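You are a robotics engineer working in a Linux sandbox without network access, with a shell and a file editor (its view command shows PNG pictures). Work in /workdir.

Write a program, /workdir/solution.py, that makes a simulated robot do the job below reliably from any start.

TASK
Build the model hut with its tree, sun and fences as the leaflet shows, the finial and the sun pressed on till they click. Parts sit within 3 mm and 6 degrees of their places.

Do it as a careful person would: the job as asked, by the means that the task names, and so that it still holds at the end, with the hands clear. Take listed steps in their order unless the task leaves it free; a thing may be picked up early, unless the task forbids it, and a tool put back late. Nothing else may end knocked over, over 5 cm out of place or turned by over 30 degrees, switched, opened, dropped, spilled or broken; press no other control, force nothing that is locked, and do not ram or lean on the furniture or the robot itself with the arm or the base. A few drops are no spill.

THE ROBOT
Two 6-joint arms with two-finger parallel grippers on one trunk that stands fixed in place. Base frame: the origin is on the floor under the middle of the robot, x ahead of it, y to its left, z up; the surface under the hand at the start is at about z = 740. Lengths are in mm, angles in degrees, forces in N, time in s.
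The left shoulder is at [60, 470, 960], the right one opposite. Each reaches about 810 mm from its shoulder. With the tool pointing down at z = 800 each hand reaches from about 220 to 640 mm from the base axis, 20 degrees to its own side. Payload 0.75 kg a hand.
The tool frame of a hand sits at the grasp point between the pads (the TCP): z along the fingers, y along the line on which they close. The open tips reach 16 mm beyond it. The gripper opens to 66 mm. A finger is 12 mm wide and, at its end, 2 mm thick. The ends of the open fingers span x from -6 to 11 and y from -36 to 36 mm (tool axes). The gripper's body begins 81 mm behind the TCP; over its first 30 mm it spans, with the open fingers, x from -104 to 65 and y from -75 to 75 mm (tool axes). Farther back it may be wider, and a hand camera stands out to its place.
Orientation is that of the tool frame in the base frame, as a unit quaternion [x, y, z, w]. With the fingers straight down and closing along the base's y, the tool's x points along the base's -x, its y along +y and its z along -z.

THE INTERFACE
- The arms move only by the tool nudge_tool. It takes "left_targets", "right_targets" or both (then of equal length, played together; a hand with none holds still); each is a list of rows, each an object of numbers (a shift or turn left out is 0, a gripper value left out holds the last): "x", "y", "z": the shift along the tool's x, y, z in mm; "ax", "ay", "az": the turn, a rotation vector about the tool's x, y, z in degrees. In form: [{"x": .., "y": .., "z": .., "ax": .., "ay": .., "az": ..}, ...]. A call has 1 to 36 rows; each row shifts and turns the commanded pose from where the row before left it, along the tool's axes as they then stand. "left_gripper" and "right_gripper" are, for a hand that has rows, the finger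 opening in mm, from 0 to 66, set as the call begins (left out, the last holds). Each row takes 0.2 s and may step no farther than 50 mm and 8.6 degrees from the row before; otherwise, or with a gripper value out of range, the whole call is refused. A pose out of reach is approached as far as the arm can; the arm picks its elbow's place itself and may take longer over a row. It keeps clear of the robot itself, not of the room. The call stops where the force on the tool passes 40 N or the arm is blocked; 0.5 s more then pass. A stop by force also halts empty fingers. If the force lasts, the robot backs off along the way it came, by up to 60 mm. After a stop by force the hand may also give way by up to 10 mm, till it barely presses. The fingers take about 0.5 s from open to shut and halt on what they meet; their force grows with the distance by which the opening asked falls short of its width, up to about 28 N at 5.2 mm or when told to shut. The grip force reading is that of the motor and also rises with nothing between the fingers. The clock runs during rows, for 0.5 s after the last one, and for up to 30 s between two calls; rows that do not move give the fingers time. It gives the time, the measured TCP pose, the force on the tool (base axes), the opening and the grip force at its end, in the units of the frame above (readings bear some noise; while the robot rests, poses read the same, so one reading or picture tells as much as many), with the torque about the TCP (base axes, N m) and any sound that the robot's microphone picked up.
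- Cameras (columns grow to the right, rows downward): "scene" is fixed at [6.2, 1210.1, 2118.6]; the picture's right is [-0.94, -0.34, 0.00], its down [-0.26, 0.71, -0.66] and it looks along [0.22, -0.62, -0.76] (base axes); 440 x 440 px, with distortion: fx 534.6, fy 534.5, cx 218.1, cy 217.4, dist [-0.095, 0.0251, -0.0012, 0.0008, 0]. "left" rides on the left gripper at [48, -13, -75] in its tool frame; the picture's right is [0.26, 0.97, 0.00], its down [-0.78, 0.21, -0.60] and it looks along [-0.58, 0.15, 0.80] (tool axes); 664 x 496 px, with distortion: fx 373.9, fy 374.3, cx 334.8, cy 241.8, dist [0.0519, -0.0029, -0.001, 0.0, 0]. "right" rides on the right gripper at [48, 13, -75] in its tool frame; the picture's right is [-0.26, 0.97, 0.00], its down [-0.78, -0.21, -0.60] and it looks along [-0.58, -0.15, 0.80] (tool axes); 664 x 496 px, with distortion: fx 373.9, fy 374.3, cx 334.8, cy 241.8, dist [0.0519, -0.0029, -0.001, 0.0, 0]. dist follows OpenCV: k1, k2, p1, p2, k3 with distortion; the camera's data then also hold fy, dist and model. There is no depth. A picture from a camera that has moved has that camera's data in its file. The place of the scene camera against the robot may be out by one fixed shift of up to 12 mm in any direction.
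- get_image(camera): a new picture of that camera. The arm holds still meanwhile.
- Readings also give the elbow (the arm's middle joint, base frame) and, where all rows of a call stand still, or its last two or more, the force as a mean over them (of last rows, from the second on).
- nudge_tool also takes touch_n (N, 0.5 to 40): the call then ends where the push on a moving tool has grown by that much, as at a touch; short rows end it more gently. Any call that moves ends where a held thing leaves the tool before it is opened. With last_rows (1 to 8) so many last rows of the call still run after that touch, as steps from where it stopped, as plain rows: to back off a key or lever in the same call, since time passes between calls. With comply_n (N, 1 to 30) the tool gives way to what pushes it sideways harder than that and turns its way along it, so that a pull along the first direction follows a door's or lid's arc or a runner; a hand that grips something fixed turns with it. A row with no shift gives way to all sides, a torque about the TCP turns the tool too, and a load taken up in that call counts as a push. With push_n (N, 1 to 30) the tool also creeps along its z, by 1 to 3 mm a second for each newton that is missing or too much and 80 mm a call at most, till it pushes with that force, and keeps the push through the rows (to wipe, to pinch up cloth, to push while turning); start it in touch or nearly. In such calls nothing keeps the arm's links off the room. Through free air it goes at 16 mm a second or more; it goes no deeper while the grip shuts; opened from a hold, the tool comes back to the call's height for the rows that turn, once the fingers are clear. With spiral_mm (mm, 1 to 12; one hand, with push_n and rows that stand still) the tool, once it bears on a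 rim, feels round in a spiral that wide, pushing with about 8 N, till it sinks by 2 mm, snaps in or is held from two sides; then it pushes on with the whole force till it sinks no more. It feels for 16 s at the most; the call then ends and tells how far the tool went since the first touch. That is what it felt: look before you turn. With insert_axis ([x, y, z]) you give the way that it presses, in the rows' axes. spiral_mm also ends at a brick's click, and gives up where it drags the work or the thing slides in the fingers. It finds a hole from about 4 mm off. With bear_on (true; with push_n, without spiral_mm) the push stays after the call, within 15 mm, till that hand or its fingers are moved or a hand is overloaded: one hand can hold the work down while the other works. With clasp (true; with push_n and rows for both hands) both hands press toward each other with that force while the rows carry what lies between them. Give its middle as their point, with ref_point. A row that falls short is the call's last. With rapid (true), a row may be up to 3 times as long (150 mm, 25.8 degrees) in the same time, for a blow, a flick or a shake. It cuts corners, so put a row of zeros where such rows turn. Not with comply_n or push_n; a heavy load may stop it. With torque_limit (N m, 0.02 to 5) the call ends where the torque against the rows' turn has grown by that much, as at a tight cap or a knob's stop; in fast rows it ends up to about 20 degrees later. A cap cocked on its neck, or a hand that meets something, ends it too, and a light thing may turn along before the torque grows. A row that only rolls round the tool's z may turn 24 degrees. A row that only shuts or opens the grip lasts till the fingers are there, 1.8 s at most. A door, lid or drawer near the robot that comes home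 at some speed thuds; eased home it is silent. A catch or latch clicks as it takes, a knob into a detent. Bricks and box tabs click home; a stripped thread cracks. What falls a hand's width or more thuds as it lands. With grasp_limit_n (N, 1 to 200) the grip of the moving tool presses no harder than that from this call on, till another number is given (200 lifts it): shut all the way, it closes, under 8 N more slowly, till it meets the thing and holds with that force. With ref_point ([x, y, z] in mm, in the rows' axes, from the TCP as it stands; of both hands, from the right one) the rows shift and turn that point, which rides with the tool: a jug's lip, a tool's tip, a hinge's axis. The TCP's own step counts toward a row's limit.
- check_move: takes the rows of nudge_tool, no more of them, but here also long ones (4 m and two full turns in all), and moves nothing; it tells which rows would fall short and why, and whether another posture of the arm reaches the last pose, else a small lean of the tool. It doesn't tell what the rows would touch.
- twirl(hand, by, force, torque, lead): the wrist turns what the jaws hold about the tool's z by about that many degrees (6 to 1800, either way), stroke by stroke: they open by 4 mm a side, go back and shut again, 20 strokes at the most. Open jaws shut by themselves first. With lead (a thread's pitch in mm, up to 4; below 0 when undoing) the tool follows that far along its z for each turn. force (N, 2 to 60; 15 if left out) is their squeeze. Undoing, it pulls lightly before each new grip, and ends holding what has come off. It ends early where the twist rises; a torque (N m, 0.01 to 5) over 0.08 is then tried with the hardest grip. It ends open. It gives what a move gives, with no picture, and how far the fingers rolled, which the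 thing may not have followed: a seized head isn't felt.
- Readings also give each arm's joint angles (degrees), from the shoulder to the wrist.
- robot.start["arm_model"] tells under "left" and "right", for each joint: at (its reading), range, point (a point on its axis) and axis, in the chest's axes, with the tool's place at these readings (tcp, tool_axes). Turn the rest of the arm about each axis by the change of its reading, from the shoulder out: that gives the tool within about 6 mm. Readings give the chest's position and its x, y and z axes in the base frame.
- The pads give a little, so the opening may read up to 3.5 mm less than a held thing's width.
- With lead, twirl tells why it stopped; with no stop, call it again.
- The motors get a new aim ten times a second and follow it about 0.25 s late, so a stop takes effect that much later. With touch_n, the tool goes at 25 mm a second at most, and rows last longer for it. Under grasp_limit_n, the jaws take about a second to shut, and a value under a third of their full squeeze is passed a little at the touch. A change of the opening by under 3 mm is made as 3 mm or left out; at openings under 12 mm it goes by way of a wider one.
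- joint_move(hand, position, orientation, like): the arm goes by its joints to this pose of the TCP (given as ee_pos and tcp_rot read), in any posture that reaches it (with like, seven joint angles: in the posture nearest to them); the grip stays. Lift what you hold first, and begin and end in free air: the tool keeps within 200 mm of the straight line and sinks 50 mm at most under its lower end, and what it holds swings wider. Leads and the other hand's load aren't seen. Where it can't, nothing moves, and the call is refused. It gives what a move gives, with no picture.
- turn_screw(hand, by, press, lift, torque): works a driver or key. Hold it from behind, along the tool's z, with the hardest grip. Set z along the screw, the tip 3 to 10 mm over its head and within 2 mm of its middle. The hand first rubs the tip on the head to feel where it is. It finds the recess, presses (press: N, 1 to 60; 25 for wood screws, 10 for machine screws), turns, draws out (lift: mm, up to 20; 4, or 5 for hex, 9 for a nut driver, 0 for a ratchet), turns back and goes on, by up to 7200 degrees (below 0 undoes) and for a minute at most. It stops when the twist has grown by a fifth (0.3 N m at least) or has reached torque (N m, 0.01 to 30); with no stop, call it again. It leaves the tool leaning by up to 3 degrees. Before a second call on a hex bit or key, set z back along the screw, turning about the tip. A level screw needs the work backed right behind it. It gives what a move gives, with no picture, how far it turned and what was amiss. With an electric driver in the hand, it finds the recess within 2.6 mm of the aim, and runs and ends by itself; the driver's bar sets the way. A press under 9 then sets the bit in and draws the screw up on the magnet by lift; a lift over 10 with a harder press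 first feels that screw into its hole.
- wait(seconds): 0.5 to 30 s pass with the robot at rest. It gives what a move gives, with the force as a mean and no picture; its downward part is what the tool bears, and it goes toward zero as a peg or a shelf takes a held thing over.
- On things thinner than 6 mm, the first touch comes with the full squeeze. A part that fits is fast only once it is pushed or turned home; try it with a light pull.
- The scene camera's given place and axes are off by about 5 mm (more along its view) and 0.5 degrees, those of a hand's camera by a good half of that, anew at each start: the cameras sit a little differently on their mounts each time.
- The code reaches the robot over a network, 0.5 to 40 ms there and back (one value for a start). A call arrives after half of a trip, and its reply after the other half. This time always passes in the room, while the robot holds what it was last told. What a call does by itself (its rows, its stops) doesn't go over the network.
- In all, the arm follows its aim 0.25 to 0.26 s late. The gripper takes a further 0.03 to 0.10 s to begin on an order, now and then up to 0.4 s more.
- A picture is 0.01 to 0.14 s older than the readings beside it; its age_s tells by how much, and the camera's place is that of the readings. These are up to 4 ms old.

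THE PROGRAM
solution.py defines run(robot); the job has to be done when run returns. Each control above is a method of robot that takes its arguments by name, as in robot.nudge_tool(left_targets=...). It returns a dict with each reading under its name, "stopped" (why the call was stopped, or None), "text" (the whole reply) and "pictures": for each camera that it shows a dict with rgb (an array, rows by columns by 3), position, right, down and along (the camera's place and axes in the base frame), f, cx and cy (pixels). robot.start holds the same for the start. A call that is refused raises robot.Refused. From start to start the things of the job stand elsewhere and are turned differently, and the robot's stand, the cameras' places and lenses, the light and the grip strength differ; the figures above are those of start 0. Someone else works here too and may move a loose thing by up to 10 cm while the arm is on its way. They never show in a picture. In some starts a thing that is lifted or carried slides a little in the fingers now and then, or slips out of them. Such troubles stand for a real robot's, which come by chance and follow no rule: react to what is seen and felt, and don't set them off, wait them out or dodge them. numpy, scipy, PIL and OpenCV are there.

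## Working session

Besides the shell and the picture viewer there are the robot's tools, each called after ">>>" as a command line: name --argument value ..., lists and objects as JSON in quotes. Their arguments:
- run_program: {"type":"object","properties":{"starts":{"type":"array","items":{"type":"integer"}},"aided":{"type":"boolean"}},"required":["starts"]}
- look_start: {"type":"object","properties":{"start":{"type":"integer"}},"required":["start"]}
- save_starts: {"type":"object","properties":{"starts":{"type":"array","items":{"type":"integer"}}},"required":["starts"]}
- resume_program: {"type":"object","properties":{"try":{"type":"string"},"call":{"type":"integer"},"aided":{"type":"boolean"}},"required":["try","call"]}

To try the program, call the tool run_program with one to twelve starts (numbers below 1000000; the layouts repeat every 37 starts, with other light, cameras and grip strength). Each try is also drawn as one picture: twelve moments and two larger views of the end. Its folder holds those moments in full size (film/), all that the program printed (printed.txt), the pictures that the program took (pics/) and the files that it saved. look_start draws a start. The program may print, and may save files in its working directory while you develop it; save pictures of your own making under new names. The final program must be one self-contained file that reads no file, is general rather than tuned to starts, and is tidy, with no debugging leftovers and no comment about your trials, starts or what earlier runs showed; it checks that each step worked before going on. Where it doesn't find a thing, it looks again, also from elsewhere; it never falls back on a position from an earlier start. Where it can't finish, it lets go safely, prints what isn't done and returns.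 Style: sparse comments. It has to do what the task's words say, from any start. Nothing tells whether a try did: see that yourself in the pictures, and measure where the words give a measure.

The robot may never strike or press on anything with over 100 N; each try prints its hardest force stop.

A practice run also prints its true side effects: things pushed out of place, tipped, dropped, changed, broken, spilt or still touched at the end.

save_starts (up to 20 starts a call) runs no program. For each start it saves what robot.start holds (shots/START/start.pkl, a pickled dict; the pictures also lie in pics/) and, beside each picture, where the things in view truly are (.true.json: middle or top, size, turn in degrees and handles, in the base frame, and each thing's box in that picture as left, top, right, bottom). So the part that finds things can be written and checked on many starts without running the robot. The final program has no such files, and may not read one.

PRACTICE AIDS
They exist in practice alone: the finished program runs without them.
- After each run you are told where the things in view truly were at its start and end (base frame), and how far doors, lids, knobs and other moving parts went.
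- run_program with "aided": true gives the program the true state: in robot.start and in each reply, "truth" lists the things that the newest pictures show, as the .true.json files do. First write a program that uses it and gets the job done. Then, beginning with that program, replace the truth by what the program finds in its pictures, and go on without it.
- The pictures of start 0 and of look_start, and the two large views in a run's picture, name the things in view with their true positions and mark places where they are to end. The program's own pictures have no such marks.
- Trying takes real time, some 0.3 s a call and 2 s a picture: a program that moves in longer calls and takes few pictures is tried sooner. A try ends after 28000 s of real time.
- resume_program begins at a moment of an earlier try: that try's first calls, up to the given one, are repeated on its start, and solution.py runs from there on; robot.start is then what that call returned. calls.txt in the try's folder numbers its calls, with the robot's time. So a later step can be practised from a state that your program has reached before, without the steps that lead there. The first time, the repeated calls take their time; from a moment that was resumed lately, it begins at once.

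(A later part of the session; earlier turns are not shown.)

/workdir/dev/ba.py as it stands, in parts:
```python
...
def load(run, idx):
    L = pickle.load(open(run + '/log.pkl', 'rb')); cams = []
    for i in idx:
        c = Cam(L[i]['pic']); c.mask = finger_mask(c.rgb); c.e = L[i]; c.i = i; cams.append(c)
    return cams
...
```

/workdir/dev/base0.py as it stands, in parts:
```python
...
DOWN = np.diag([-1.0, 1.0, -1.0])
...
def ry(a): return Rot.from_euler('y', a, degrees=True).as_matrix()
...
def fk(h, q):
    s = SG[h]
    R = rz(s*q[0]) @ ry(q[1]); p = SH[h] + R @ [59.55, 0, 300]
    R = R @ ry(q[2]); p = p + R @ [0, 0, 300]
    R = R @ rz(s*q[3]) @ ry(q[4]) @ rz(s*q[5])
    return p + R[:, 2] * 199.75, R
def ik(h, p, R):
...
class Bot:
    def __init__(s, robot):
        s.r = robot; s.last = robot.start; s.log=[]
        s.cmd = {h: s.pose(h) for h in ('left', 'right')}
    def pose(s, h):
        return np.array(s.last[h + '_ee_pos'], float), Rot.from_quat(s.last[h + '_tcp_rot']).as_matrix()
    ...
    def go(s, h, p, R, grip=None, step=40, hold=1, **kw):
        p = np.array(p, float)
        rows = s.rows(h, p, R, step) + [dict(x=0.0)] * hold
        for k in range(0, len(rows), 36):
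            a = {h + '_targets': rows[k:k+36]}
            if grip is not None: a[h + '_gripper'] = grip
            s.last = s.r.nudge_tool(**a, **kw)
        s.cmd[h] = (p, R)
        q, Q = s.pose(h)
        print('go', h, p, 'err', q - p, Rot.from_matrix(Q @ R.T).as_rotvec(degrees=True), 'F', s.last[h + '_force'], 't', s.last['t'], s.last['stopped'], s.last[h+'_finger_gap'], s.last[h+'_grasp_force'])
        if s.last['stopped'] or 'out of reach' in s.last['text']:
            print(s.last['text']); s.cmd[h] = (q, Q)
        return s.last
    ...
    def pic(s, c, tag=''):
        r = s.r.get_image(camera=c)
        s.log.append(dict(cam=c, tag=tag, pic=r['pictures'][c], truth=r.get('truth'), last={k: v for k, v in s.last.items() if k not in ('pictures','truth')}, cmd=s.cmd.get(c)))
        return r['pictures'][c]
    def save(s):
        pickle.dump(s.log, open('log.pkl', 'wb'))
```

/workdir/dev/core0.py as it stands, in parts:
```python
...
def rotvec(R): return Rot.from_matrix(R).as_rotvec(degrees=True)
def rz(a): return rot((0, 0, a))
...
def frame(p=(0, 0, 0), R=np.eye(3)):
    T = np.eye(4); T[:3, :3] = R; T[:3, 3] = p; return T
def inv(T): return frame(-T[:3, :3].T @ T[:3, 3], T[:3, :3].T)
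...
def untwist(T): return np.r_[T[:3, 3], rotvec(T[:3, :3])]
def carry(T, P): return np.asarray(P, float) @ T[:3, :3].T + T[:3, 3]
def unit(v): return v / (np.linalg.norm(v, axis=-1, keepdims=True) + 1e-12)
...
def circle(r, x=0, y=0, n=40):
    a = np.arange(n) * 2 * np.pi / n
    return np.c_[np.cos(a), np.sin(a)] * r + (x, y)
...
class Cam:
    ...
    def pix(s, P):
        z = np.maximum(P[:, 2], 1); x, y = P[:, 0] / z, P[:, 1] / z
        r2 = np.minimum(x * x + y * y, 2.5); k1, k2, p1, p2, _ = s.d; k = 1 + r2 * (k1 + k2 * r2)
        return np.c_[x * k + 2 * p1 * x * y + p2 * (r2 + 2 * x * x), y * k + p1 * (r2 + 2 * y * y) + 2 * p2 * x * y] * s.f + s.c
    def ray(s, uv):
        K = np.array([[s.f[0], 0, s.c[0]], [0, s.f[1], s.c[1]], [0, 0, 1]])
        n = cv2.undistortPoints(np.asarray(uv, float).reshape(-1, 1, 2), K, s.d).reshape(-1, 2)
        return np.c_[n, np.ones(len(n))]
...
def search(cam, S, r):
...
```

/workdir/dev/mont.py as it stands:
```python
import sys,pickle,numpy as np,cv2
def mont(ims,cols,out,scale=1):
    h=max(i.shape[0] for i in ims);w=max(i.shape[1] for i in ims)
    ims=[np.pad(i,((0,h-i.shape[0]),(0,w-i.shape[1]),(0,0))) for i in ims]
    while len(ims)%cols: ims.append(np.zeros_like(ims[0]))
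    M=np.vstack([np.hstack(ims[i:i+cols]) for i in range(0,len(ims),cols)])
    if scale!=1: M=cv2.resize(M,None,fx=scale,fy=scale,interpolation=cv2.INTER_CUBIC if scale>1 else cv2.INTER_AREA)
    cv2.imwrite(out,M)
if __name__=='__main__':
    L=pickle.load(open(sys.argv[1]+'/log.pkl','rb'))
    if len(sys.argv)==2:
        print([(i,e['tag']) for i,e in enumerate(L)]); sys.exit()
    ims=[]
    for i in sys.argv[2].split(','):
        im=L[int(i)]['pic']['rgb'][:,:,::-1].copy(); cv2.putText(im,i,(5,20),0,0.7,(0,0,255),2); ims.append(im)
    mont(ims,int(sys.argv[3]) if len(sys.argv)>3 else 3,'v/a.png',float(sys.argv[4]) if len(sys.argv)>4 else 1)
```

View /workdir/v/a.png

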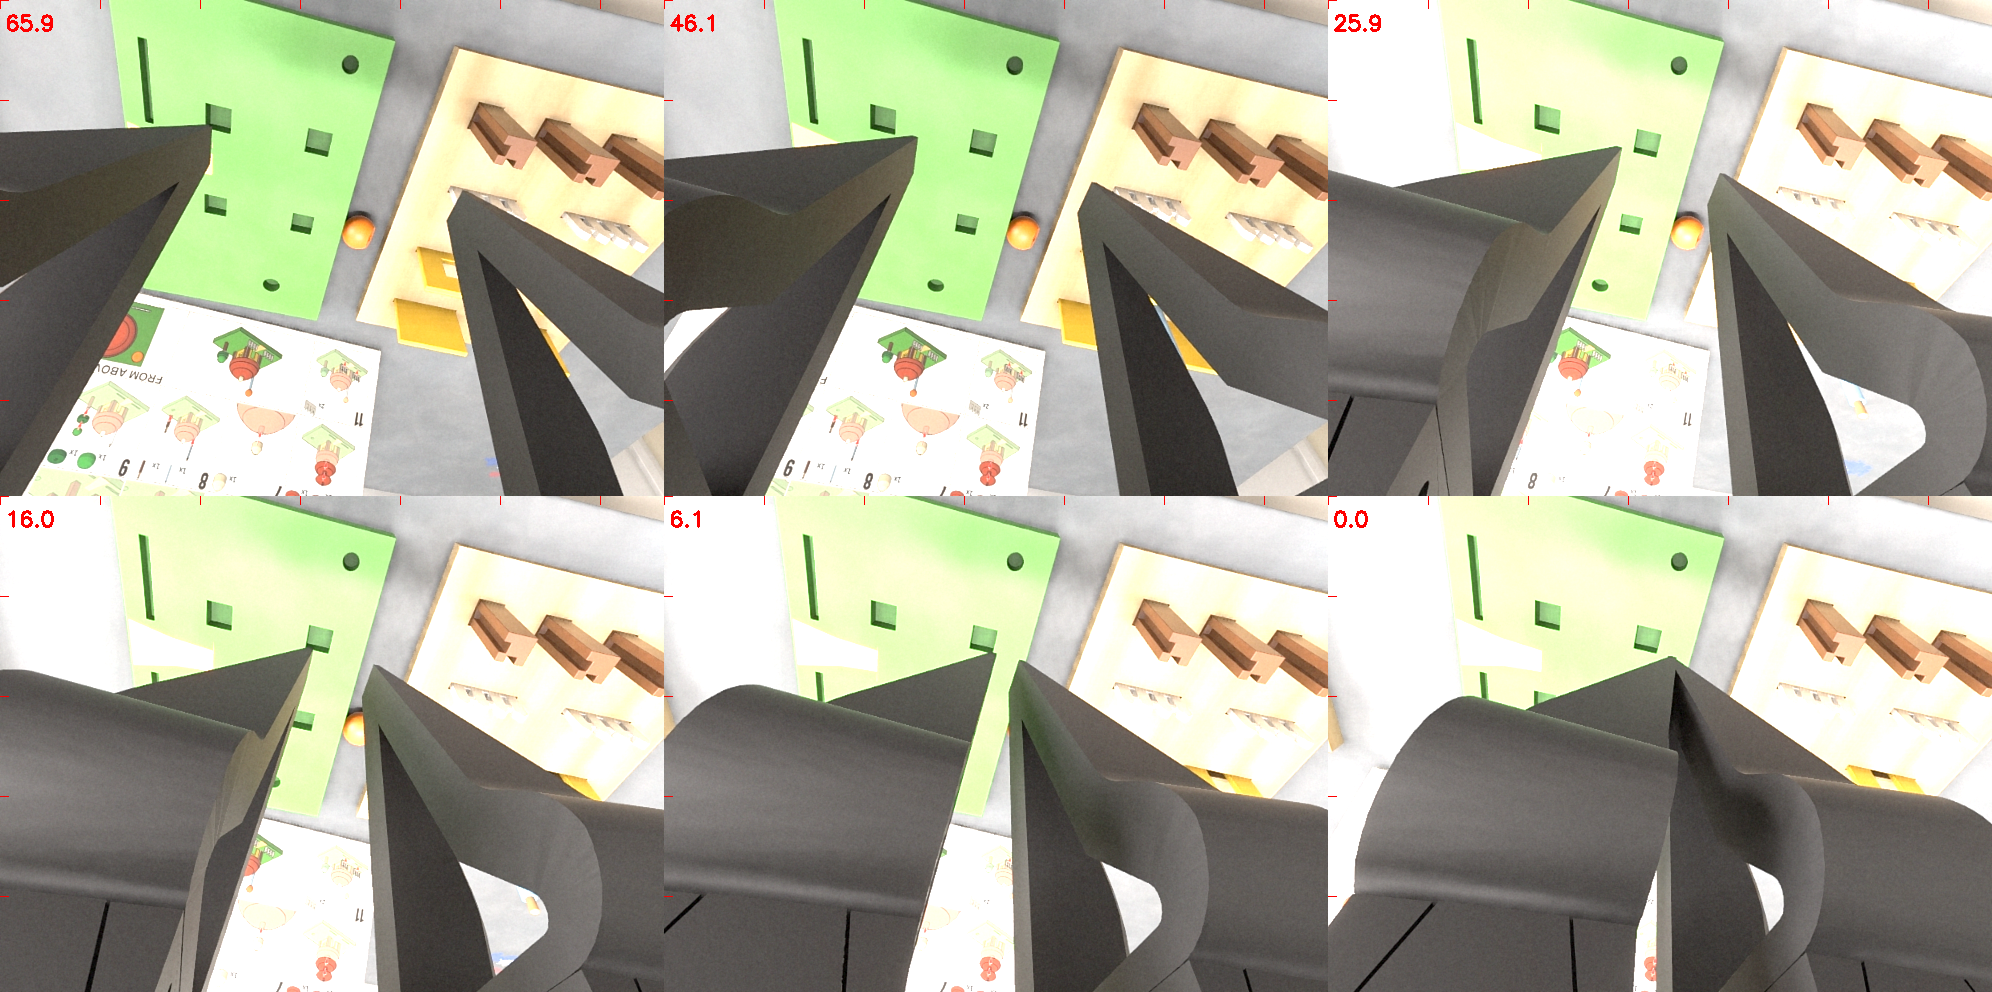

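```bash
cd /workdir && cat > dev/fing.py <<'EOF'
from ba import *
from scipy.optimize import least_squares
L=pickle.load(open('runs/005_start0/log.pkl','rb'))
def mk(pic,l,h):
    c=Cam(pic); c.gap=l[h+'_finger_gap']; c.h=h
    c.M=inv(frame(l[h+'_ee_pos'],Rot.from_quat(l[h+'_tcp_rot']).as_matrix()))@c.read; return c
C=[mk(L[i]['pic'],L[i]['last'],'left') for i in range(7)]
def tri(obs):
    f=lambda x: np.concatenate([C[i].pix(carry(inv(C[i].M),[[x[0],s*(C[i].gap/2+x[1]),x[2]]]))[0]-uv for i,s,uv in obs])
    r=least_squares(f,[0,0,10]); print(r.x,np.abs(r.fun).max())
if __name__=='__main__':
    for s,obs in ((-1,[(0,(211,126)),(2,(253,137)),(4,(293,148)),(5,(311,152)),(6,(332,157))]),(1,[(0,(464,190)),(2,(427,182)),(4,(392,174)),(5,(374,169)),(6,(355,164))]),
       (-1,[(0,(210,163)),(2,(249,172))]),(1,[(0,(447,221)),(2,(414,212)),(4,(380,203)),(5,(363,198)),(6,(346,193))]),(1,[(2,(564,306)),(4,(504,296)),(5,(475,288))])):
        tri([(i,s,np.array(uv)) for i,uv in obs])
    def hit(i,uv,s,dy):
        c=C[i]; r=c.M[:3,:3]@c.ray(uv)[0]; o=c.M[:3,3]; print(o+r*(s*(c.gap/2+dy)-o[1])/r[1])
    hit(0,(20,495),-1,0);hit(0,(507,495),1,0);hit(2,(448,495),1,0)
    def plane(i,a,b,s):
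        c=C[i]; r=c.ray([a,b])@c.M[:3,:3].T; n=unit(np.cross(*r)); o=c.M[:3,3]-[0,s*c.gap/2,0]; return np.r_[n,-n@o]
    for s,P in ((-1,[plane(0,(205,125),(0,133),-1),plane(4,(290,147),(65,187),-1),plane(6,(328,157),(160,208),-1)]),(1,[plane(0,(466,190),(663,290),1),plane(4,(394,174),(610,311),1),plane(6,(358,165),(540,281),1)])):
        P=np.array(P)
        for z in (16,-10,-30): print(z,np.linalg.lstsq(P[:,:2],-P[:,2]*z-P[:,3],rcond=None)[0])
EOF
python3 dev/fing.py
```

```text
[10.03 -0.24 15.1 ] 1.272181290519029
[10.1   0.41 14.2 ] 1.1939969208187904
[ 0.76 -0.65 14.45] 0.3566472186677174
[ 0.52  0.56 14.87] 2.492025332162143
[ 15.33  10.84 -32.32] 1.588146202871485
[ -6.1  -32.95 -56.62]
[-12.25  32.95 -48.66]
[-13.39  23.05 -49.21]
16 [10.27  0.86]
-10 [ 15.56 -10.88]
-30 [ 19.62 -19.91]
16 [10.65 -2.46]
-10 [16.35  7.65]
-30 [20.74 15.43]
```

```bash
cd /workdir && cat > dev/fing2.py <<'EOF'
from fing import *
par=dict(x0=10,x1=0.6,z0=15,t=1.5,ox=.22,oy=.42,ix=-.17,kx=30,kz=-40,dy=0, y1=0)
def lines(p,gap):
    out=[]
    for s in (-1,1):
        g=gap/2+p['dy']; f=lambda x,y,z:np.array([x,s*(g+y),z])
        out.append((f(p['x0']+p['ox']*4,p['t']+p['oy']*4,p['z0']-4),f(p['x0']+p['ox']*36,p['t']+p['oy']*36,p['z0']-36),np.array([.5,s*.5,.7])))
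        out.append((f(p['x0']-1.5,0,p['z0']),f(p['x1']+1.5,0,p['z0']),np.array([0,-s*.7,.7])))
        out.append((f(p['x1']+p['ix']*4,p['y1']*4,p['z0']-4),f(p['x1']+p['ix']*60,p['y1']*60,p['z0']-60),np.array([-.7,-s*.7,0])))
    return out
def pts(p,c):
    return np.vstack([a+np.linspace(0,1,n)[:,None]*(b-a) for (a,b,o),n in zip(lines(p,c.gap),[30,10,40]*2)])
def match(p,c,M,r):
    P=pts(p,c); ls=lines(p,c.gap); rep=[30,10,40]*2
    D=np.repeat([unit(b-a) for a,b,o in ls],rep,0); O=np.repeat([o for a,b,o in ls],rep,0)
    pr=lambda P:c.pix(carry(inv(M),P)); uv=pr(P); t=unit(pr(P+.1*D)-uv); n=np.c_[t[:,1],-t[:,0]]; n*=np.sign(((pr(P+.1*O)-uv)*n).sum(1))[:,None]
    q,g=search(c,dict(uv=uv,n=-n,kind=np.full(len(n),RIM)),r)
    ok=(g>12)&(uv>4).all(1)&(uv<[659,491]).all(1)
    return ok,n,q
if __name__=='__main__':
    G=[[mk(L[i]['pic'],L[i]['last'],'left') for i in range(5)],[mk(L[i]['pic'],L[i]['last'],'right') for i in range(29,34)]]
    for s in range(1,37):
        d=pickle.load(open(f'shots/{s}/start.pkl','rb'))
        for h in ('left','right'): G.append([mk(d['pictures'][h],d,h)])
    X=np.zeros((len(G),6)); free=['x0','x1','z0','t','ox','oy','ix','dy','y1']
    for it,r in enumerate((24,16,10,6,4,3,2,2)):
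        nf=len(free); n=nf+6*len(G); H=np.zeros((n,n)); g=np.zeros(n); med=[]
        for k,grp in enumerate(G):
            for c in grp:
                M0=grp[0].M; ok,N,Q=match(par,c,frame(X[k,:3])@M0@frame(R=rot(X[k,3:])),r)
                res=lambda p,x:((c.pix(carry(inv(frame(x[:3])@M0@frame(R=rot(x[3:]))),pts(p,c)))-Q)*N).sum(1)[ok]
                e=res(par,X[k]); J=np.array([(res({**par,f:par[f]+.001},X[k])-e)/.001*(it>1) for f in free]+[(res(par,X[k]+np.eye(6)[j]*.01)-e)/.01 for j in range(6)]).T
                w=1/(1+(e/(.3*r))**2)/max(1,r/2)**2; ix=np.r_[np.arange(nf),nf+6*k+np.arange(6)]
                H[np.ix_(ix,ix)]+=J.T@(J*w[:,None]); g[ix]+=J.T@(w*e); med.append(np.median(np.abs(e)))
            pw=1/np.array([2,2,2,.6,.6,.6])**2; H[ix[-6:],ix[-6:]]+=pw; g[ix[-6:]]+=pw*X[k]
        H[np.arange(nf),np.arange(nf)]+=.01
        d=-np.linalg.solve(H,g); X+=d[nf:].reshape(-1,6)
        for f,v in zip(free,d): par[f]+=v
    print({k:round(float(v),4) for k,v in par.items()}); print(np.array(med)[:24],np.max(med)); print(X[:8]); print(X[0::2].mean(0),X[1::2].mean(0),X.std(0))
    Ms=np.array([untwist(inv(G[k%2][0].M)@g[0].M) for k,g in enumerate(G)]); print('given',Ms[0::2].mean(0),Ms[1::2].mean(0),Ms.std(0))
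    Mt=np.array([untwist(inv(G[k%2][0].M)@frame(X[k,:3])@g[0].M@frame(R=rot(X[k,3:]))) for k,g in enumerate(G)]); print('true',Mt[0::2].std(0),Mt[1::2].std(0))
    pickle.dump((par,X),open('dev/fing.pkl','wb'))
EOF
time python3 dev/fing2.py
```

```text
{'x0': 8.3281, 'x1': -1.3505, 'z0': 16.4129, 't': 2.6875, 'ox': 0.207, 'oy': 0.4153, 'ix': -0.3593, 'kx': 30.0, 'kz': -40.0, 'dy': -0.0503, 'y1': 0.0993}
[0.14 0.06 0.18 0.08 0.16 0.14 0.07 0.2  0.1  0.22 1.07 0.05 0.06 0.06 0.07 0.05 0.07 0.09 0.06 0.07 0.09 0.06 0.06 0.06] 1.068336389953043
[[-1.74 -0.39  1.25  0.24  0.09 -0.21]
 [-3.21 -2.38  6.49  0.   -0.08 -0.26]
 [-3.54  0.52  3.26  0.97 -0.04  1.65]
 [ 3.17  1.9  -0.88 -0.12 -0.11  0.13]
 [ 2.65 -3.32 -6.01 -0.05  0.08 -0.01]
 [-1.28 -1.47 -0.53  0.01 -0.12  0.26]
 [-3.84 -0.9   2.9  -0.35  0.14  0.02]
 [-1.7  -1.22  1.62  0.2  -0.04 -0.1 ]]
[-0.03 -0.65 -0.19 -0.03  0.06  0.05] [ 0.03  0.2   0.19 -0.02 -0.08  0.  ] [2.27 1.66 2.79 0.23 0.22 0.31]
given [-0.77  0.14  0.22 -0.01  0.09  0.05] [ 0.02 -0.01  0.11  0.15 -0.04 -0.04] [0.59 0.39 0.34 0.11 0.1  0.06]
true [1.25 1.37 3.22 0.24 0.17 0.33] [1.44 1.8  3.2  0.21 0.24 0.28]
real	0m6.573s
user	0m5.738s
sys	0m0.869s
```

```bash
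cd /workdir && cat > dev/reach.py <<'EOF'
import json,sys; sys.path.insert(0,'dev')
from core0 import *
SH={'left':np.array([60,470,960.]),'right':np.array([60,-470,960.])}
def need(h,p,dirs,lim=585):
    for t in range(0,70,2):
        for d in dirs:
            z=np.r_[np.sin(np.radians(t))*d,-np.cos(np.radians(t))]
            if np.linalg.norm(p-200*z-SH[h])<lim: return t
    return 99
for s in range(37):
    t=json.load(open(f'shots/{s}/pics/000_scene.true.json'))['things']
    l=t[0]; T=frame(l['centre'][:2]+[766],rz(l['yaw'])); ex,ey=T[:2,0],T[:2,1]
    any_=circle(1,n=24)
    posts=[need('left',carry(T,(-22+a*42,18+b*42,85)),[ex,-ex,ey,-ey]) for a in(-1,1) for b in(-1,1)]
    walls=[need('left',carry(T,(-22+a*42,18+b*42,140)),[ex,-ex] if a==0 else [ey,-ey]) for a,b in((0,1),(-1,0),(0,-1),(1,0))]
    fen=[need('left',carry(T,(-22+a*56,-80,50)),[ex,-ex]) for a in(-1,1)]
    pole=need('left',carry(T,(-128,72,180)),any_)
    roof=need('right',carry(T,(-22,18,165)),any_); tree=need('right',carry(T,(108,40,125)),any_)
    wr=[need('right',carry(T,(-22+a*42,18+b*42,140)),[ex,-ex] if a==0 else [ey,-ey]) for a,b in((0,1),(-1,0),(0,-1),(1,0))]
    print(s,[int(v) for v in l['centre'][:2]],int(l['yaw']),'posts',posts,'walls',walls,'fence',fen,'pole',pole,'roof',roof,'tree',tree,'| Rwalls',wr)
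EOF
python3 dev/reach.py
```

```text
0 [465, 174] 0 posts [0, 0, 0, 0] walls [0, 0, 0, 0] fence [0, 0] pole 0 roof 66 tree 99 | Rwalls [99, 99, 99, 99]
1 [521, -7] -88 posts [10, 34, 34, 99] walls [64, 26, 26, 66] fence [0, 22] pole 22 roof 36 tree 14 | Rwalls [99, 99, 36, 34]
2 [458, 32] 35 posts [10, 0, 12, 0] walls [0, 2, 99, 4] fence [99, 99] pole 0 roof 20 tree 60 | Rwalls [24, 18, 14, 99]
3 [461, 76] -1 posts [0, 0, 8, 0] walls [0, 0, 0, 0] fence [0, 28] pole 0 roof 34 tree 99 | Rwalls [99, 32, 44, 54]
4 [514, 46] -89 posts [0, 18, 18, 44] walls [42, 10, 10, 34] fence [0, 4] pole 14 roof 46 tree 22 | Rwalls [99, 99, 50, 56]
5 [538, 78] -91 posts [0, 18, 14, 40] walls [54, 10, 10, 30] fence [0, 0] pole 18 roof 62 tree 32 | Rwalls [99, 99, 99, 99]
6 [431, 132] 96 posts [0, 0, 0, 0] walls [0, 0, 0, 0] fence [14, 0] pole 4 roof 34 tree 99 | Rwalls [32, 38, 62, 99]
7 [521, 17] -93 posts [4, 28, 28, 58] walls [99, 20, 22, 44] fence [0, 14] pole 22 roof 40 tree 16 | Rwalls [99, 99, 40, 48]
8 [430, -12] 80 posts [42, 14, 14, 0] walls [6, 34, 34, 6] fence [99, 40] pole 30 roof 2 tree 30 | Rwalls [0, 0, 6, 22]
9 [457, 85] -86 posts [0, 0, 0, 14] walls [6, 0, 0, 6] fence [0, 0] pole 0 roof 44 tree 18 | Rwalls [99, 99, 46, 56]
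10 [490, 72] -89 posts [0, 6, 4, 28] walls [24, 0, 0, 20] fence [0, 0] pole 4 roof 48 tree 22 | Rwalls [99, 99, 50, 66]
11 [455, 115] -8 posts [0, 0, 0, 0] walls [0, 0, 0, 0] fence [0, 10] pole 0 roof 46 tree 99 | Rwalls [99, 42, 99, 60]
12 [469, 1] -78 posts [0, 10, 18, 34] walls [24, 6, 10, 60] fence [0, 12] pole 2 roof 26 tree 10 | Rwalls [99, 46, 24, 22]
13 [460, 46] -160 posts [6, 30, 0, 18] walls [99, 20, 4, 8] fence [0, 0] pole 44 roof 30 tree 0 | Rwalls [26, 99, 42, 36]
14 [441, -11] -3 posts [6, 0, 28, 4] walls [0, 0, 26, 20] fence [32, 99] pole 0 roof 12 tree 38 | Rwalls [40, 4, 0, 22]
15 [528, 95] 92 posts [36, 10, 12, 0] walls [2, 28, 30, 4] fence [99, 38] pole 26 roof 42 tree 99 | Rwalls [44, 50, 99, 99]
16 [463, -2] 162 posts [30, 50, 6, 22] walls [38, 99, 20, 26] fence [24, 0] pole 99 roof 16 tree 0 | Rwalls [4, 22, 99, 10]
17 [478, 56] -85 posts [0, 4, 4, 28] walls [20, 0, 0, 22] fence [0, 0] pole 0 roof 42 tree 18 | Rwalls [99, 99, 42, 46]
18 [448, 74] -167 posts [0, 22, 0, 8] walls [32, 14, 0, 0] fence [0, 0] pole 38 roof 34 tree 0 | Rwalls [30, 99, 60, 34]
19 [465, -17] -6 posts [12, 0, 40, 12] walls [4, 4, 30, 32] fence [36, 99] pole 0 roof 16 tree 40 | Rwalls [52, 8, 6, 24]
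20 [489, 28] -93 posts [0, 16, 16, 40] walls [42, 8, 8, 32] fence [0, 2] pole 14 roof 36 tree 10 | Rwalls [68, 99, 34, 42]
21 [458, 103] 10 posts [0, 0, 0, 0] walls [0, 0, 0, 0] fence [0, 24] pole 0 roof 40 tree 99 | Rwalls [99, 40, 44, 99]
22 [496, 139] -97 posts [0, 0, 0, 12] walls [18, 0, 0, 4] fence [0, 0] pole 4 roof 99 tree 32 | Rwalls [99, 99, 99, 99]
23 [399, 65] -92 posts [0, 0, 0, 4] walls [0, 0, 0, 0] fence [0, 0] pole 0 roof 30 tree 0 | Rwalls [44, 99, 24, 34]
24 [509, 74] -148 posts [8, 32, 0, 22] walls [99, 22, 16, 14] fence [0, 0] pole 46 roof 48 tree 6 | Rwalls [44, 99, 56, 99]
25 [450, 51] 160 posts [14, 28, 0, 4] walls [18, 62, 6, 0] fence [10, 0] pole 48 roof 24 tree 6 | Rwalls [32, 28, 99, 18]
26 [463, 160] -12 posts [0, 0, 0, 0] walls [0, 0, 0, 0] fence [0, 0] pole 0 roof 62 tree 99 | Rwalls [99, 60, 99, 99]
27 [451, 94] 6 posts [0, 0, 0, 0] walls [0, 0, 0, 0] fence [0, 22] pole 0 roof 36 tree 99 | Rwalls [99, 34, 42, 99]
28 [521, 129] -91 posts [0, 6, 0, 20] walls [28, 0, 0, 12] fence [0, 0] pole 8 roof 99 tree 38 | Rwalls [99, 99, 99, 99]
29 [459, 95] -163 posts [0, 20, 0, 6] walls [28, 12, 0, 0] fence [0, 0] pole 36 roof 40 tree 4 | Rwalls [38, 99, 99, 54]
30 [449, 128] 78 posts [0, 0, 0, 0] walls [0, 0, 0, 0] fence [28, 0] pole 0 roof 36 tree 99 | Rwalls [32, 99, 44, 99]
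31 [452, 33] -173 posts [12, 38, 0, 18] walls [50, 28, 8, 10] fence [0, 0] pole 50 roof 24 tree 0 | Rwalls [18, 56, 46, 18]
32 [438, -41] -83 posts [0, 14, 22, 40] walls [30, 14, 14, 99] fence [0, 16] pole 6 roof 12 tree 0 | Rwalls [32, 26, 2, 4]
33 [473, 4] -92 posts [0, 18, 18, 46] walls [40, 10, 10, 38] fence [0, 6] pole 12 roof 28 tree 4 | Rwalls [50, 99, 24, 26]
34 [479, 136] -92 posts [0, 0, 0, 8] walls [4, 0, 0, 0] fence [0, 0] pole 0 roof 68 tree 30 | Rwalls [99, 99, 99, 99]
35 [519, 162] -94 posts [0, 2, 0, 14] walls [22, 0, 0, 4] fence [0, 0] pole 6 roof 99 tree 44 | Rwalls [99, 99, 99, 99]
36 [451, -69] -83 posts [8, 26, 32, 54] walls [42, 30, 24, 99] fence [0, 26] pole 14 roof 10 tree 0 | Rwalls [28, 20, 0, 0]
```

```bash
cd /workdir && python3 - <<'EOF'
import sys; sys.path.insert(0,'dev')
from fing import *
par,TT=pickle.load(open('dev/geo1.pkl','rb')); fp,X=pickle.load(open('dev/fing.pkl','rb'))
c=mk(L[14]['pic'],L[14]['last'],'left'); M=frame(X[0,:3])@c.M@frame(R=rot(X[0,3:]))
true=TT[14]@inv(M); read=c.read@inv(c.M)
print(true[:3,3]-read[:3,3], rotvec(true[:3,:3]@read[:3,:3].T))
EOF
sed -i "s/        print('go', h/        if s.verbose: print('go', h/; s/s.log=\[\]/s.log=[]; s.verbose=False/" dev/base0.py
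cat dev/base0.py > solution.py && cat >> solution.py <<'EOF'
def run(robot):
    b = Bot(robot); rec = []
    b.go('right', [300, -300, 1050], DOWN)
    def jg(q, hold=0, tag=''):
        r = b.go('left', *fk('left', q), hold=hold)
        rec.append((tag, np.array(q), {k: v for k, v in r.items() if k != 'pictures'}))
    for p, R in (([430, 200, 900], rz(-35) @ DOWN), ([480, 20, 900], rz(-35) @ ry(-28) @ DOWN)):
        b.go('left', np.array(p) + [0, 0, 30], R); q = ik('left', np.array(p, float), R); jg(q, tag='arrive')
        for k in range(4): jg(q, hold=4, tag='wait')
        for d, n in ((1, 10), (-1, 20), (1, 14)):
            for k in range(n): q = q + d * np.array([.1, .25, -.2, .15, .15, .15]); jg(q, tag='step')
            for k in range(2): jg(q, hold=4, tag='wait')
    pickle.dump(rec, open('rec.pkl', 'wb'))
    # grippers seen by the other hand
    b.go('left', [400, 160, 1000], rz(-90) @ ry(-50) @ DOWN)
    for yaw, g in ((0, 66), (90, 66), (180, 20), (180, 66), (90, 0), (0, 0)):
        b.go('right', [400, -110, 960], rz(yaw) @ DOWN, grip=g, hold=3); b.pic('left', 'gripper'); b.log[-1]['right'] = b.pose('right')
    b.go('right', [300, -300, 1050], DOWN, grip=66)
    b.go('left', [330, 200, 1000], rz(-150) @ DOWN); b.pic('left', 'edge')
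    # drag the lawn
    b.verbose = True
    R = rot_true = Rot.from_rotvec([4.4, -0.3, 1.4], degrees=True).as_matrix() @ rz(0) @ DOWN
    b.go('left', [470, 240, 900], R, grip=0)
    p = np.array([485 + 3.5, 234, 800]) - np.array(OFF)
    b.go('left', p, R, hold=3)
    e = b.pose('left')[0] - p; p[:2] -= e[:2]
    b.go('left', p, R); b.pic('left', 'over')
    p[2] = 765; b.go('left', p, R, step=10, hold=3); b.pic('left', 'in')
    for k in range(6):
        p += [-8, -14, 0]; b.go('left', p, R, step=5)
    b.pic('left', 'dragged')
    p[2] = 900; b.go('left', p, R)
    b.save()
EOF
```

```text
[-2.08 -5.5   0.85] [-4.46  0.08 -1.64]
```

```bash
cd /workdir && sed -i "s/np.array(OFF)/np.array([-2.1, -5.5, 0.9])/; s/p = np.array(\[485 + 3.5, 234, 800\])/p = np.array([485 + 3.5, 234, 800.])/" solution.py
```

```text
(no output)
```

>>> run_program --starts '[0]'

```text
start 0: the program ran to its end; ended at 146 s after 143 calls; force stops 0; side effects: none; picture: runs/006_start0/film.png
truly, at the start (base frame, mm): model lawn middle [465.0, 174.0, 753.0], turned 0.0 degrees; grooved corner post middle [354.0, 531.0, 789.0], turned -90.0 degrees; grooved corner post middle [354.0, 475.0, 789.0], turned -90.0 degrees; grooved corner post middle [354.0, 419.0, 789.0], turned -90.0 degrees; grooved corner post middle [353.0, 363.0, 789.0], turned -90.0 degrees; door wall middle [492.0, 501.0, 783.0], turned -90.0 degrees; window wall middle [491.0, 391.0, 783.0], turned -90.0 degrees; plain wall middle [567.0, 500.0, 783.0], turned -90.0 degrees; plain wall middle [566.0, 390.0, 783.0], turned -90.0 degrees; picket fence middle [420.0, 502.0, 770.0], turned -90.0 degrees; picket fence middle [419.0, 392.0, 770.0], turned -90.0 degrees; large roof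 tier middle [532.0, -151.0, 772.0], turned -93.0 degrees; medium roof tier middle [379.0, -135.0, 776.0], turned -93.0 degrees; small roof tier middle [339.0, -323.0, 773.0], turned -145.0 degrees; tree trunk middle [443.0, -292.0, 801.0], turned -93.0 degrees; large tree crown middle [501.0, -284.0, 769.0], turned -93.0 degrees
truly, at the end (base frame, mm): model lawn middle [429.0, 115.0, 753.0], turned 4.0 degrees; grooved corner post middle [354.0, 531.0, 789.0], turned -90.0 degrees; grooved corner post middle [354.0, 475.0, 789.0], turned -90.0 degrees; grooved corner post middle [354.0, 419.0, 789.0], turned -90.0 degrees; grooved corner post middle [353.0, 363.0, 789.0], turned -90.0 degrees; door wall middle [492.0, 501.0, 783.0], turned -90.0 degrees; window wall middle [491.0, 391.0, 783.0], turned -90.0 degrees; plain wall middle [567.0, 500.0, 783.0], turned -90.0 degrees; plain wall middle [566.0, 390.0, 783.0], turned -90.0 degrees; picket fence middle [420.0, 502.0, 770.0], turned -90.0 degrees; picket fence middle [419.0, 392.0, 770.0], turned -90.0 degrees; large roof tier middle [532.0, -151.0, 772.0], turned -93.0 degrees; medium roof tier middle [379.0, -135.0, 776.0], turned -93.0 degrees; small roof tier middle [339.0, -323.0, 773.0], turned -145.0 degrees; tree trunk middle [443.0, -292.0, 801.0], turned -93.0 degrees; large tree crown middle [501.0, -284.0, 769.0], turned -93.0 degrees
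go left [470. 240. 900.] err [-1.6  0.1  1.5] [ 0.07  0.2  -0.36] F [-4.9, 3.0, 0.3] t 131.1 None 0.0 21.0
go left [490.6 239.5 799.1] err [-1.3 -0.9  4.1] [ 0.07  0.08 -0.14] F [-6.1, 2.9, 2.2] t 132.8 None 0.0 21.2
go left [491.9 240.4 799.1] err [-2.  -0.7  2.8] [ 0.07  0.19 -0.02] F [-7.8, 4.0, 2.6] t 133.7 None 0.0 21.4
go left [491.9 240.4 765. ] err [ 1.  -1.5  9.3] [-0.15 -0.27 -0.15] F [-7.8, 2.6, 11.8] t 135.6 None 0.0 21.4
go left [483.9 226.4 765. ] err [5.9 6.9 5.7] [ 0.19 -0.4   0.3 ] F [-2.1, 6.5, 5.5] t 137.2 None 0.0 20.9
go left [475.9 212.4 765. ] err [13.4 19.8  6. ] [ 1.   -0.99  0.97] F [-4.6, 16.7, 7.1] t 138.7 None 0.0 21.1
go left [467.9 198.4 765. ] err [15.8 20.7  6.7] [ 1.   -1.1   0.97] F [-2.2, 16.5, 8.3] t 140.2 None 0.0 21.2
go left [459.9 184.4 765. ] err [12.2 15.8  6.6] [ 0.77 -0.97  0.51] F [-4.5, 15.8, 5.8] t 141.7 None 0.0 20.9
go left [451.9 170.4 765. ] err [17.3 22.1  7.1] [ 1.11 -1.1   1.08] F [-1.1, 18.8, 9.3] t 143.2 None 0.0 21.4
go left [443.9 156.4 765. ] err [18.1 22.4  7.5] [ 1.   -1.45  1.18] F [-0.5, 18.5, 9.8] t 144.7 None 0.0 21.5
go left [443.9 156.4 900. ] err [ -1.4   3.4 -16.6] [1.66 1.35 0.15] F [1.8, -1.1, -4.8] t 146.3 None 0.0 21.0
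```

```bash
cd /workdir; ls -la . dev runs start0 start0/pics | head -100; cat dev/base0.py
```

```text
.:
total 40
drwxr-xr-x  8 agent agent 4096 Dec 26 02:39 .
drwxr-xr-x 22 root  root  4096 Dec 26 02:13 ..
drwxr-xr-x  2 agent agent 4096 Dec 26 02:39 dev
drwxr-xr-x  2 agent agent 4096 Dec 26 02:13 pics
drwxr-xr-x  6 agent agent 4096 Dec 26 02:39 runs
drwxr-xr-x 39 agent agent 4096 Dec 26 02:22 shots
-rw-r--r--  1 agent agent 6231 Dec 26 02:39 solution.py
drwxr-xr-x  3 agent agent 4096 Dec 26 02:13 start0
drwxr-xr-x  2 agent agent 4096 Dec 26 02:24 v

dev:
total 92
drwxr-xr-x 2 agent agent 4096 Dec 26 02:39 .
drwxr-xr-x 8 agent agent 4096 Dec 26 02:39 ..
-rw-r--r-- 1 agent agent 4315 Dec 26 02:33 ba.py
-rw-r--r-- 1 agent agent 4418 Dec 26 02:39 base0.py
-rw-r--r-- 1 agent agent 7309 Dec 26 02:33 core0.py
-rw-r--r-- 1 agent agent 3954 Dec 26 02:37 fing.pkl
-rw-r--r-- 1 agent agent 1603 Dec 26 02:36 fing.py
-rw-r--r-- 1 agent agent 3048 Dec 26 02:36 fing2.py
-rw-r--r-- 1 agent agent 4533 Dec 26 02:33 geo1.pkl
-rw-r--r-- 1 agent agent 2947 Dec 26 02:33 geo1.py
-rw-r--r-- 1 agent agent 2730 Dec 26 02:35 geo2.py
-rw-r--r-- 1 agent agent 2876 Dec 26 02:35 geo2c.pkl
-rw-r--r-- 1 agent agent 4659 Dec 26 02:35 geo3.pkl
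-rw-r--r-- 1 agent agent 1315 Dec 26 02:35 geo3.py
-rw-r--r-- 1 agent agent 1465 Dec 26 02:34 kin1.py
-rw-r--r-- 1 agent agent  923 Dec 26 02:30 mont.py
-rw-r--r-- 1 agent agent 1269 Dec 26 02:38 reach.py
-rw-r--r-- 1 agent agent 2035 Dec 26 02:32 rect.py

runs:
total 24
drwxr-xr-x 6 agent agent 4096 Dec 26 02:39 .
drwxr-xr-x 8 agent agent 4096 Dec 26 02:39 ..
drwxr-xr-x 3 agent agent 4096 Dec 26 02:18 002_start1
drwxr-xr-x 4 agent agent 4096 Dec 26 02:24 004_start0
drwxr-xr-x 4 agent agent 4096 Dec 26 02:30 005_start0
drwxr-xr-x 4 agent agent 4096 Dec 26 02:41 006_start0

start0:
total 12
drwxr-xr-x 3 agent agent 4096 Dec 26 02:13 .
drwxr-xr-x 8 agent agent 4096 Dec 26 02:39 ..
drwxr-xr-x 2 agent agent 4096 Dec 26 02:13 pics

start0/pics:
total 1168
drwxr-xr-x 2 agent agent   4096 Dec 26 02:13 .
drwxr-xr-x 3 agent agent   4096 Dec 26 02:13 ..
-rw-r--r-- 1 agent agent    268 Jan  1  1970 000_left.json
-rw-r--r-- 1 agent agent 465864 Jan  1  1970 000_left.png
-rw-r--r-- 1 agent agent    271 Jan  1  1970 000_right.json
-rw-r--r-- 1 agent agent 365407 Jan  1  1970 000_right.png
-rw-r--r-- 1 agent agent    274 Jan  1  1970 000_scene.json
-rw-r--r-- 1 agent agent 339203 Jan  1  1970 000_scene.png
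import numpy as np, cv2, time, pickle, os
from scipy.spatial.transform import Rotation as Rot
np.set_printoptions(precision=2, suppress=True, linewidth=160)
DOWN = np.diag([-1.0, 1.0, -1.0])
def rz(a): return Rot.from_euler('z', a, degrees=True).as_matrix()
def ry(a): return Rot.from_euler('y', a, degrees=True).as_matrix()
def rx(a): return Rot.from_euler('x', a, degrees=True).as_matrix()
SH = {'left': np.array([60, 470, 960.]), 'right': np.array([60, -470, 960.])}
SG = {'left': -1, 'right': 1}
def fk(h, q):
    s = SG[h]
    R = rz(s*q[0]) @ ry(q[1]); p = SH[h] + R @ [59.55, 0, 300]
    R = R @ ry(q[2]); p = p + R @ [0, 0, 300]
    R = R @ rz(s*q[3]) @ ry(q[4]) @ rz(s*q[5])
    return p + R[:, 2] * 199.75, R
def ik(h, p, R):
    s = SG[h]
    w = p - R[:, 2] * 199.75 - SH[h]
    a1 = np.degrees(np.arctan2(w[1], w[0])); r = np.hypot(w[0], w[1]); d = np.hypot(r, w[2])
    L1, L2 = 305.85, 300
    if d > 603: return None
    e = np.degrees(np.arccos((d*d - L1*L1 - L2*L2) / (2*L1*L2)))
    b = np.degrees(np.arctan2(r, w[2])) - np.degrees(np.arctan2(L2*np.sin(np.radians(e)), L1 + L2*np.cos(np.radians(e))))
    q2 = b - 11.227; q4 = e + 11.227
    a5, q6, a7 = Rot.from_matrix((rz(a1) @ ry(q2+q4)).T @ R).as_euler('ZYZ', degrees=True)
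    q = np.array([s*a1, q2, q4, s*a5, q6, s*a7])
    if q2 > 68 or q2 < -100 or q4 > 170 or abs(a5) > 120 or q6 > 123 or q6 < 10 or abs(a7) > 171: return None
    return q
CAMP = {'left': np.array([48, -13, -74.5]), 'right': np.array([48, 13, -74.5])}
CAMA = {'left': np.array([-.58, .15, .8]), 'right': np.array([-.58, -.15, .8])}
class Bot:
    def __init__(s, robot):
        s.r = robot; s.last = robot.start; s.log=[]; s.verbose=False
        s.cmd = {h: s.pose(h) for h in ('left', 'right')}
    def pose(s, h):
        return np.array(s.last[h + '_ee_pos'], float), Rot.from_quat(s.last[h + '_tcp_rot']).as_matrix()
    def rows(s, h, p, R, step=40, astep=8):
        p0, R0 = s.cmd[h]
        q0, q1 = ik(h, p0, R0), ik(h, p, R)
        ang = np.degrees(Rot.from_matrix(R0.T @ R).magnitude())
        if ang > 30 and q0 is not None and q1 is not None:
            for n in range(2, 200):
                P = [(p0 + (p-p0)*k/n, fk(h, q0 + (q1-q0)*k/n)[1]) for k in range(n+1)]
                P = [fk(h, q0 + (q1-q0)*k/n) for k in range(n+1)]
                P[0] = (p0, R0); P[-1] = (p, R)
                if all(np.linalg.norm(a[0]-b[0]) <= step and np.degrees(Rot.from_matrix(a[1].T@b[1]).magnitude()) <= astep for a, b in zip(P, P[1:])): break
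        else:
            rv = Rot.from_matrix(R0.T @ R).as_rotvec(degrees=True)
            n = int(max(1, np.ceil(np.linalg.norm(p - p0) / step), np.ceil(np.linalg.norm(rv) / astep)))
            P = [(p0 + (p-p0)*k/n, R0 @ Rot.from_rotvec(rv*k/n, degrees=True).as_matrix()) for k in range(n+1)]
        out = []
        for a, b in zip(P, P[1:]):
            d = a[1].T @ (b[0]-a[0]); v = Rot.from_matrix(a[1].T@b[1]).as_rotvec(degrees=True)
            out.append(dict(zip(('x','y','z','ax','ay','az'), map(float, (*d, *v)))))
        return out
    def go(s, h, p, R, grip=None, step=40, hold=1, **kw):
        p = np.array(p, float)
        rows = s.rows(h, p, R, step) + [dict(x=0.0)] * hold
        for k in range(0, len(rows), 36):
            a = {h + '_targets': rows[k:k+36]}
            if grip is not None: a[h + '_gripper'] = grip
            s.last = s.r.nudge_tool(**a, **kw)
        s.cmd[h] = (p, R)
        q, Q = s.pose(h)
        if s.verbose: print('go', h, p, 'err', q - p, Rot.from_matrix(Q @ R.T).as_rotvec(degrees=True), 'F', s.last[h + '_force'], 't', s.last['t'], s.last['stopped'], s.last[h+'_finger_gap'], s.last[h+'_grasp_force'])
        if s.last['stopped'] or 'out of reach' in s.last['text']:
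            print(s.last['text']); s.cmd[h] = (q, Q)
        return s.last
    def view(s, h, target, dist, yaw, tilt, roll=0):
        R = rz(yaw) @ ry(-tilt) @ rx(roll) @ DOWN
        a = np.array([-0.5, 0.1 * -SG[h], 0.86])
        p = np.array(target) - dist * (R @ a) - R @ CAMP[h]
        return (p, R) if ik(h, p, R) is not None else None
    def pic(s, c, tag=''):
        r = s.r.get_image(camera=c)
        s.log.append(dict(cam=c, tag=tag, pic=r['pictures'][c], truth=r.get('truth'), last={k: v for k, v in s.last.items() if k not in ('pictures','truth')}, cmd=s.cmd.get(c)))
        return r['pictures'][c]
    def save(s):
        pickle.dump(s.log, open('log.pkl', 'wb'))
```

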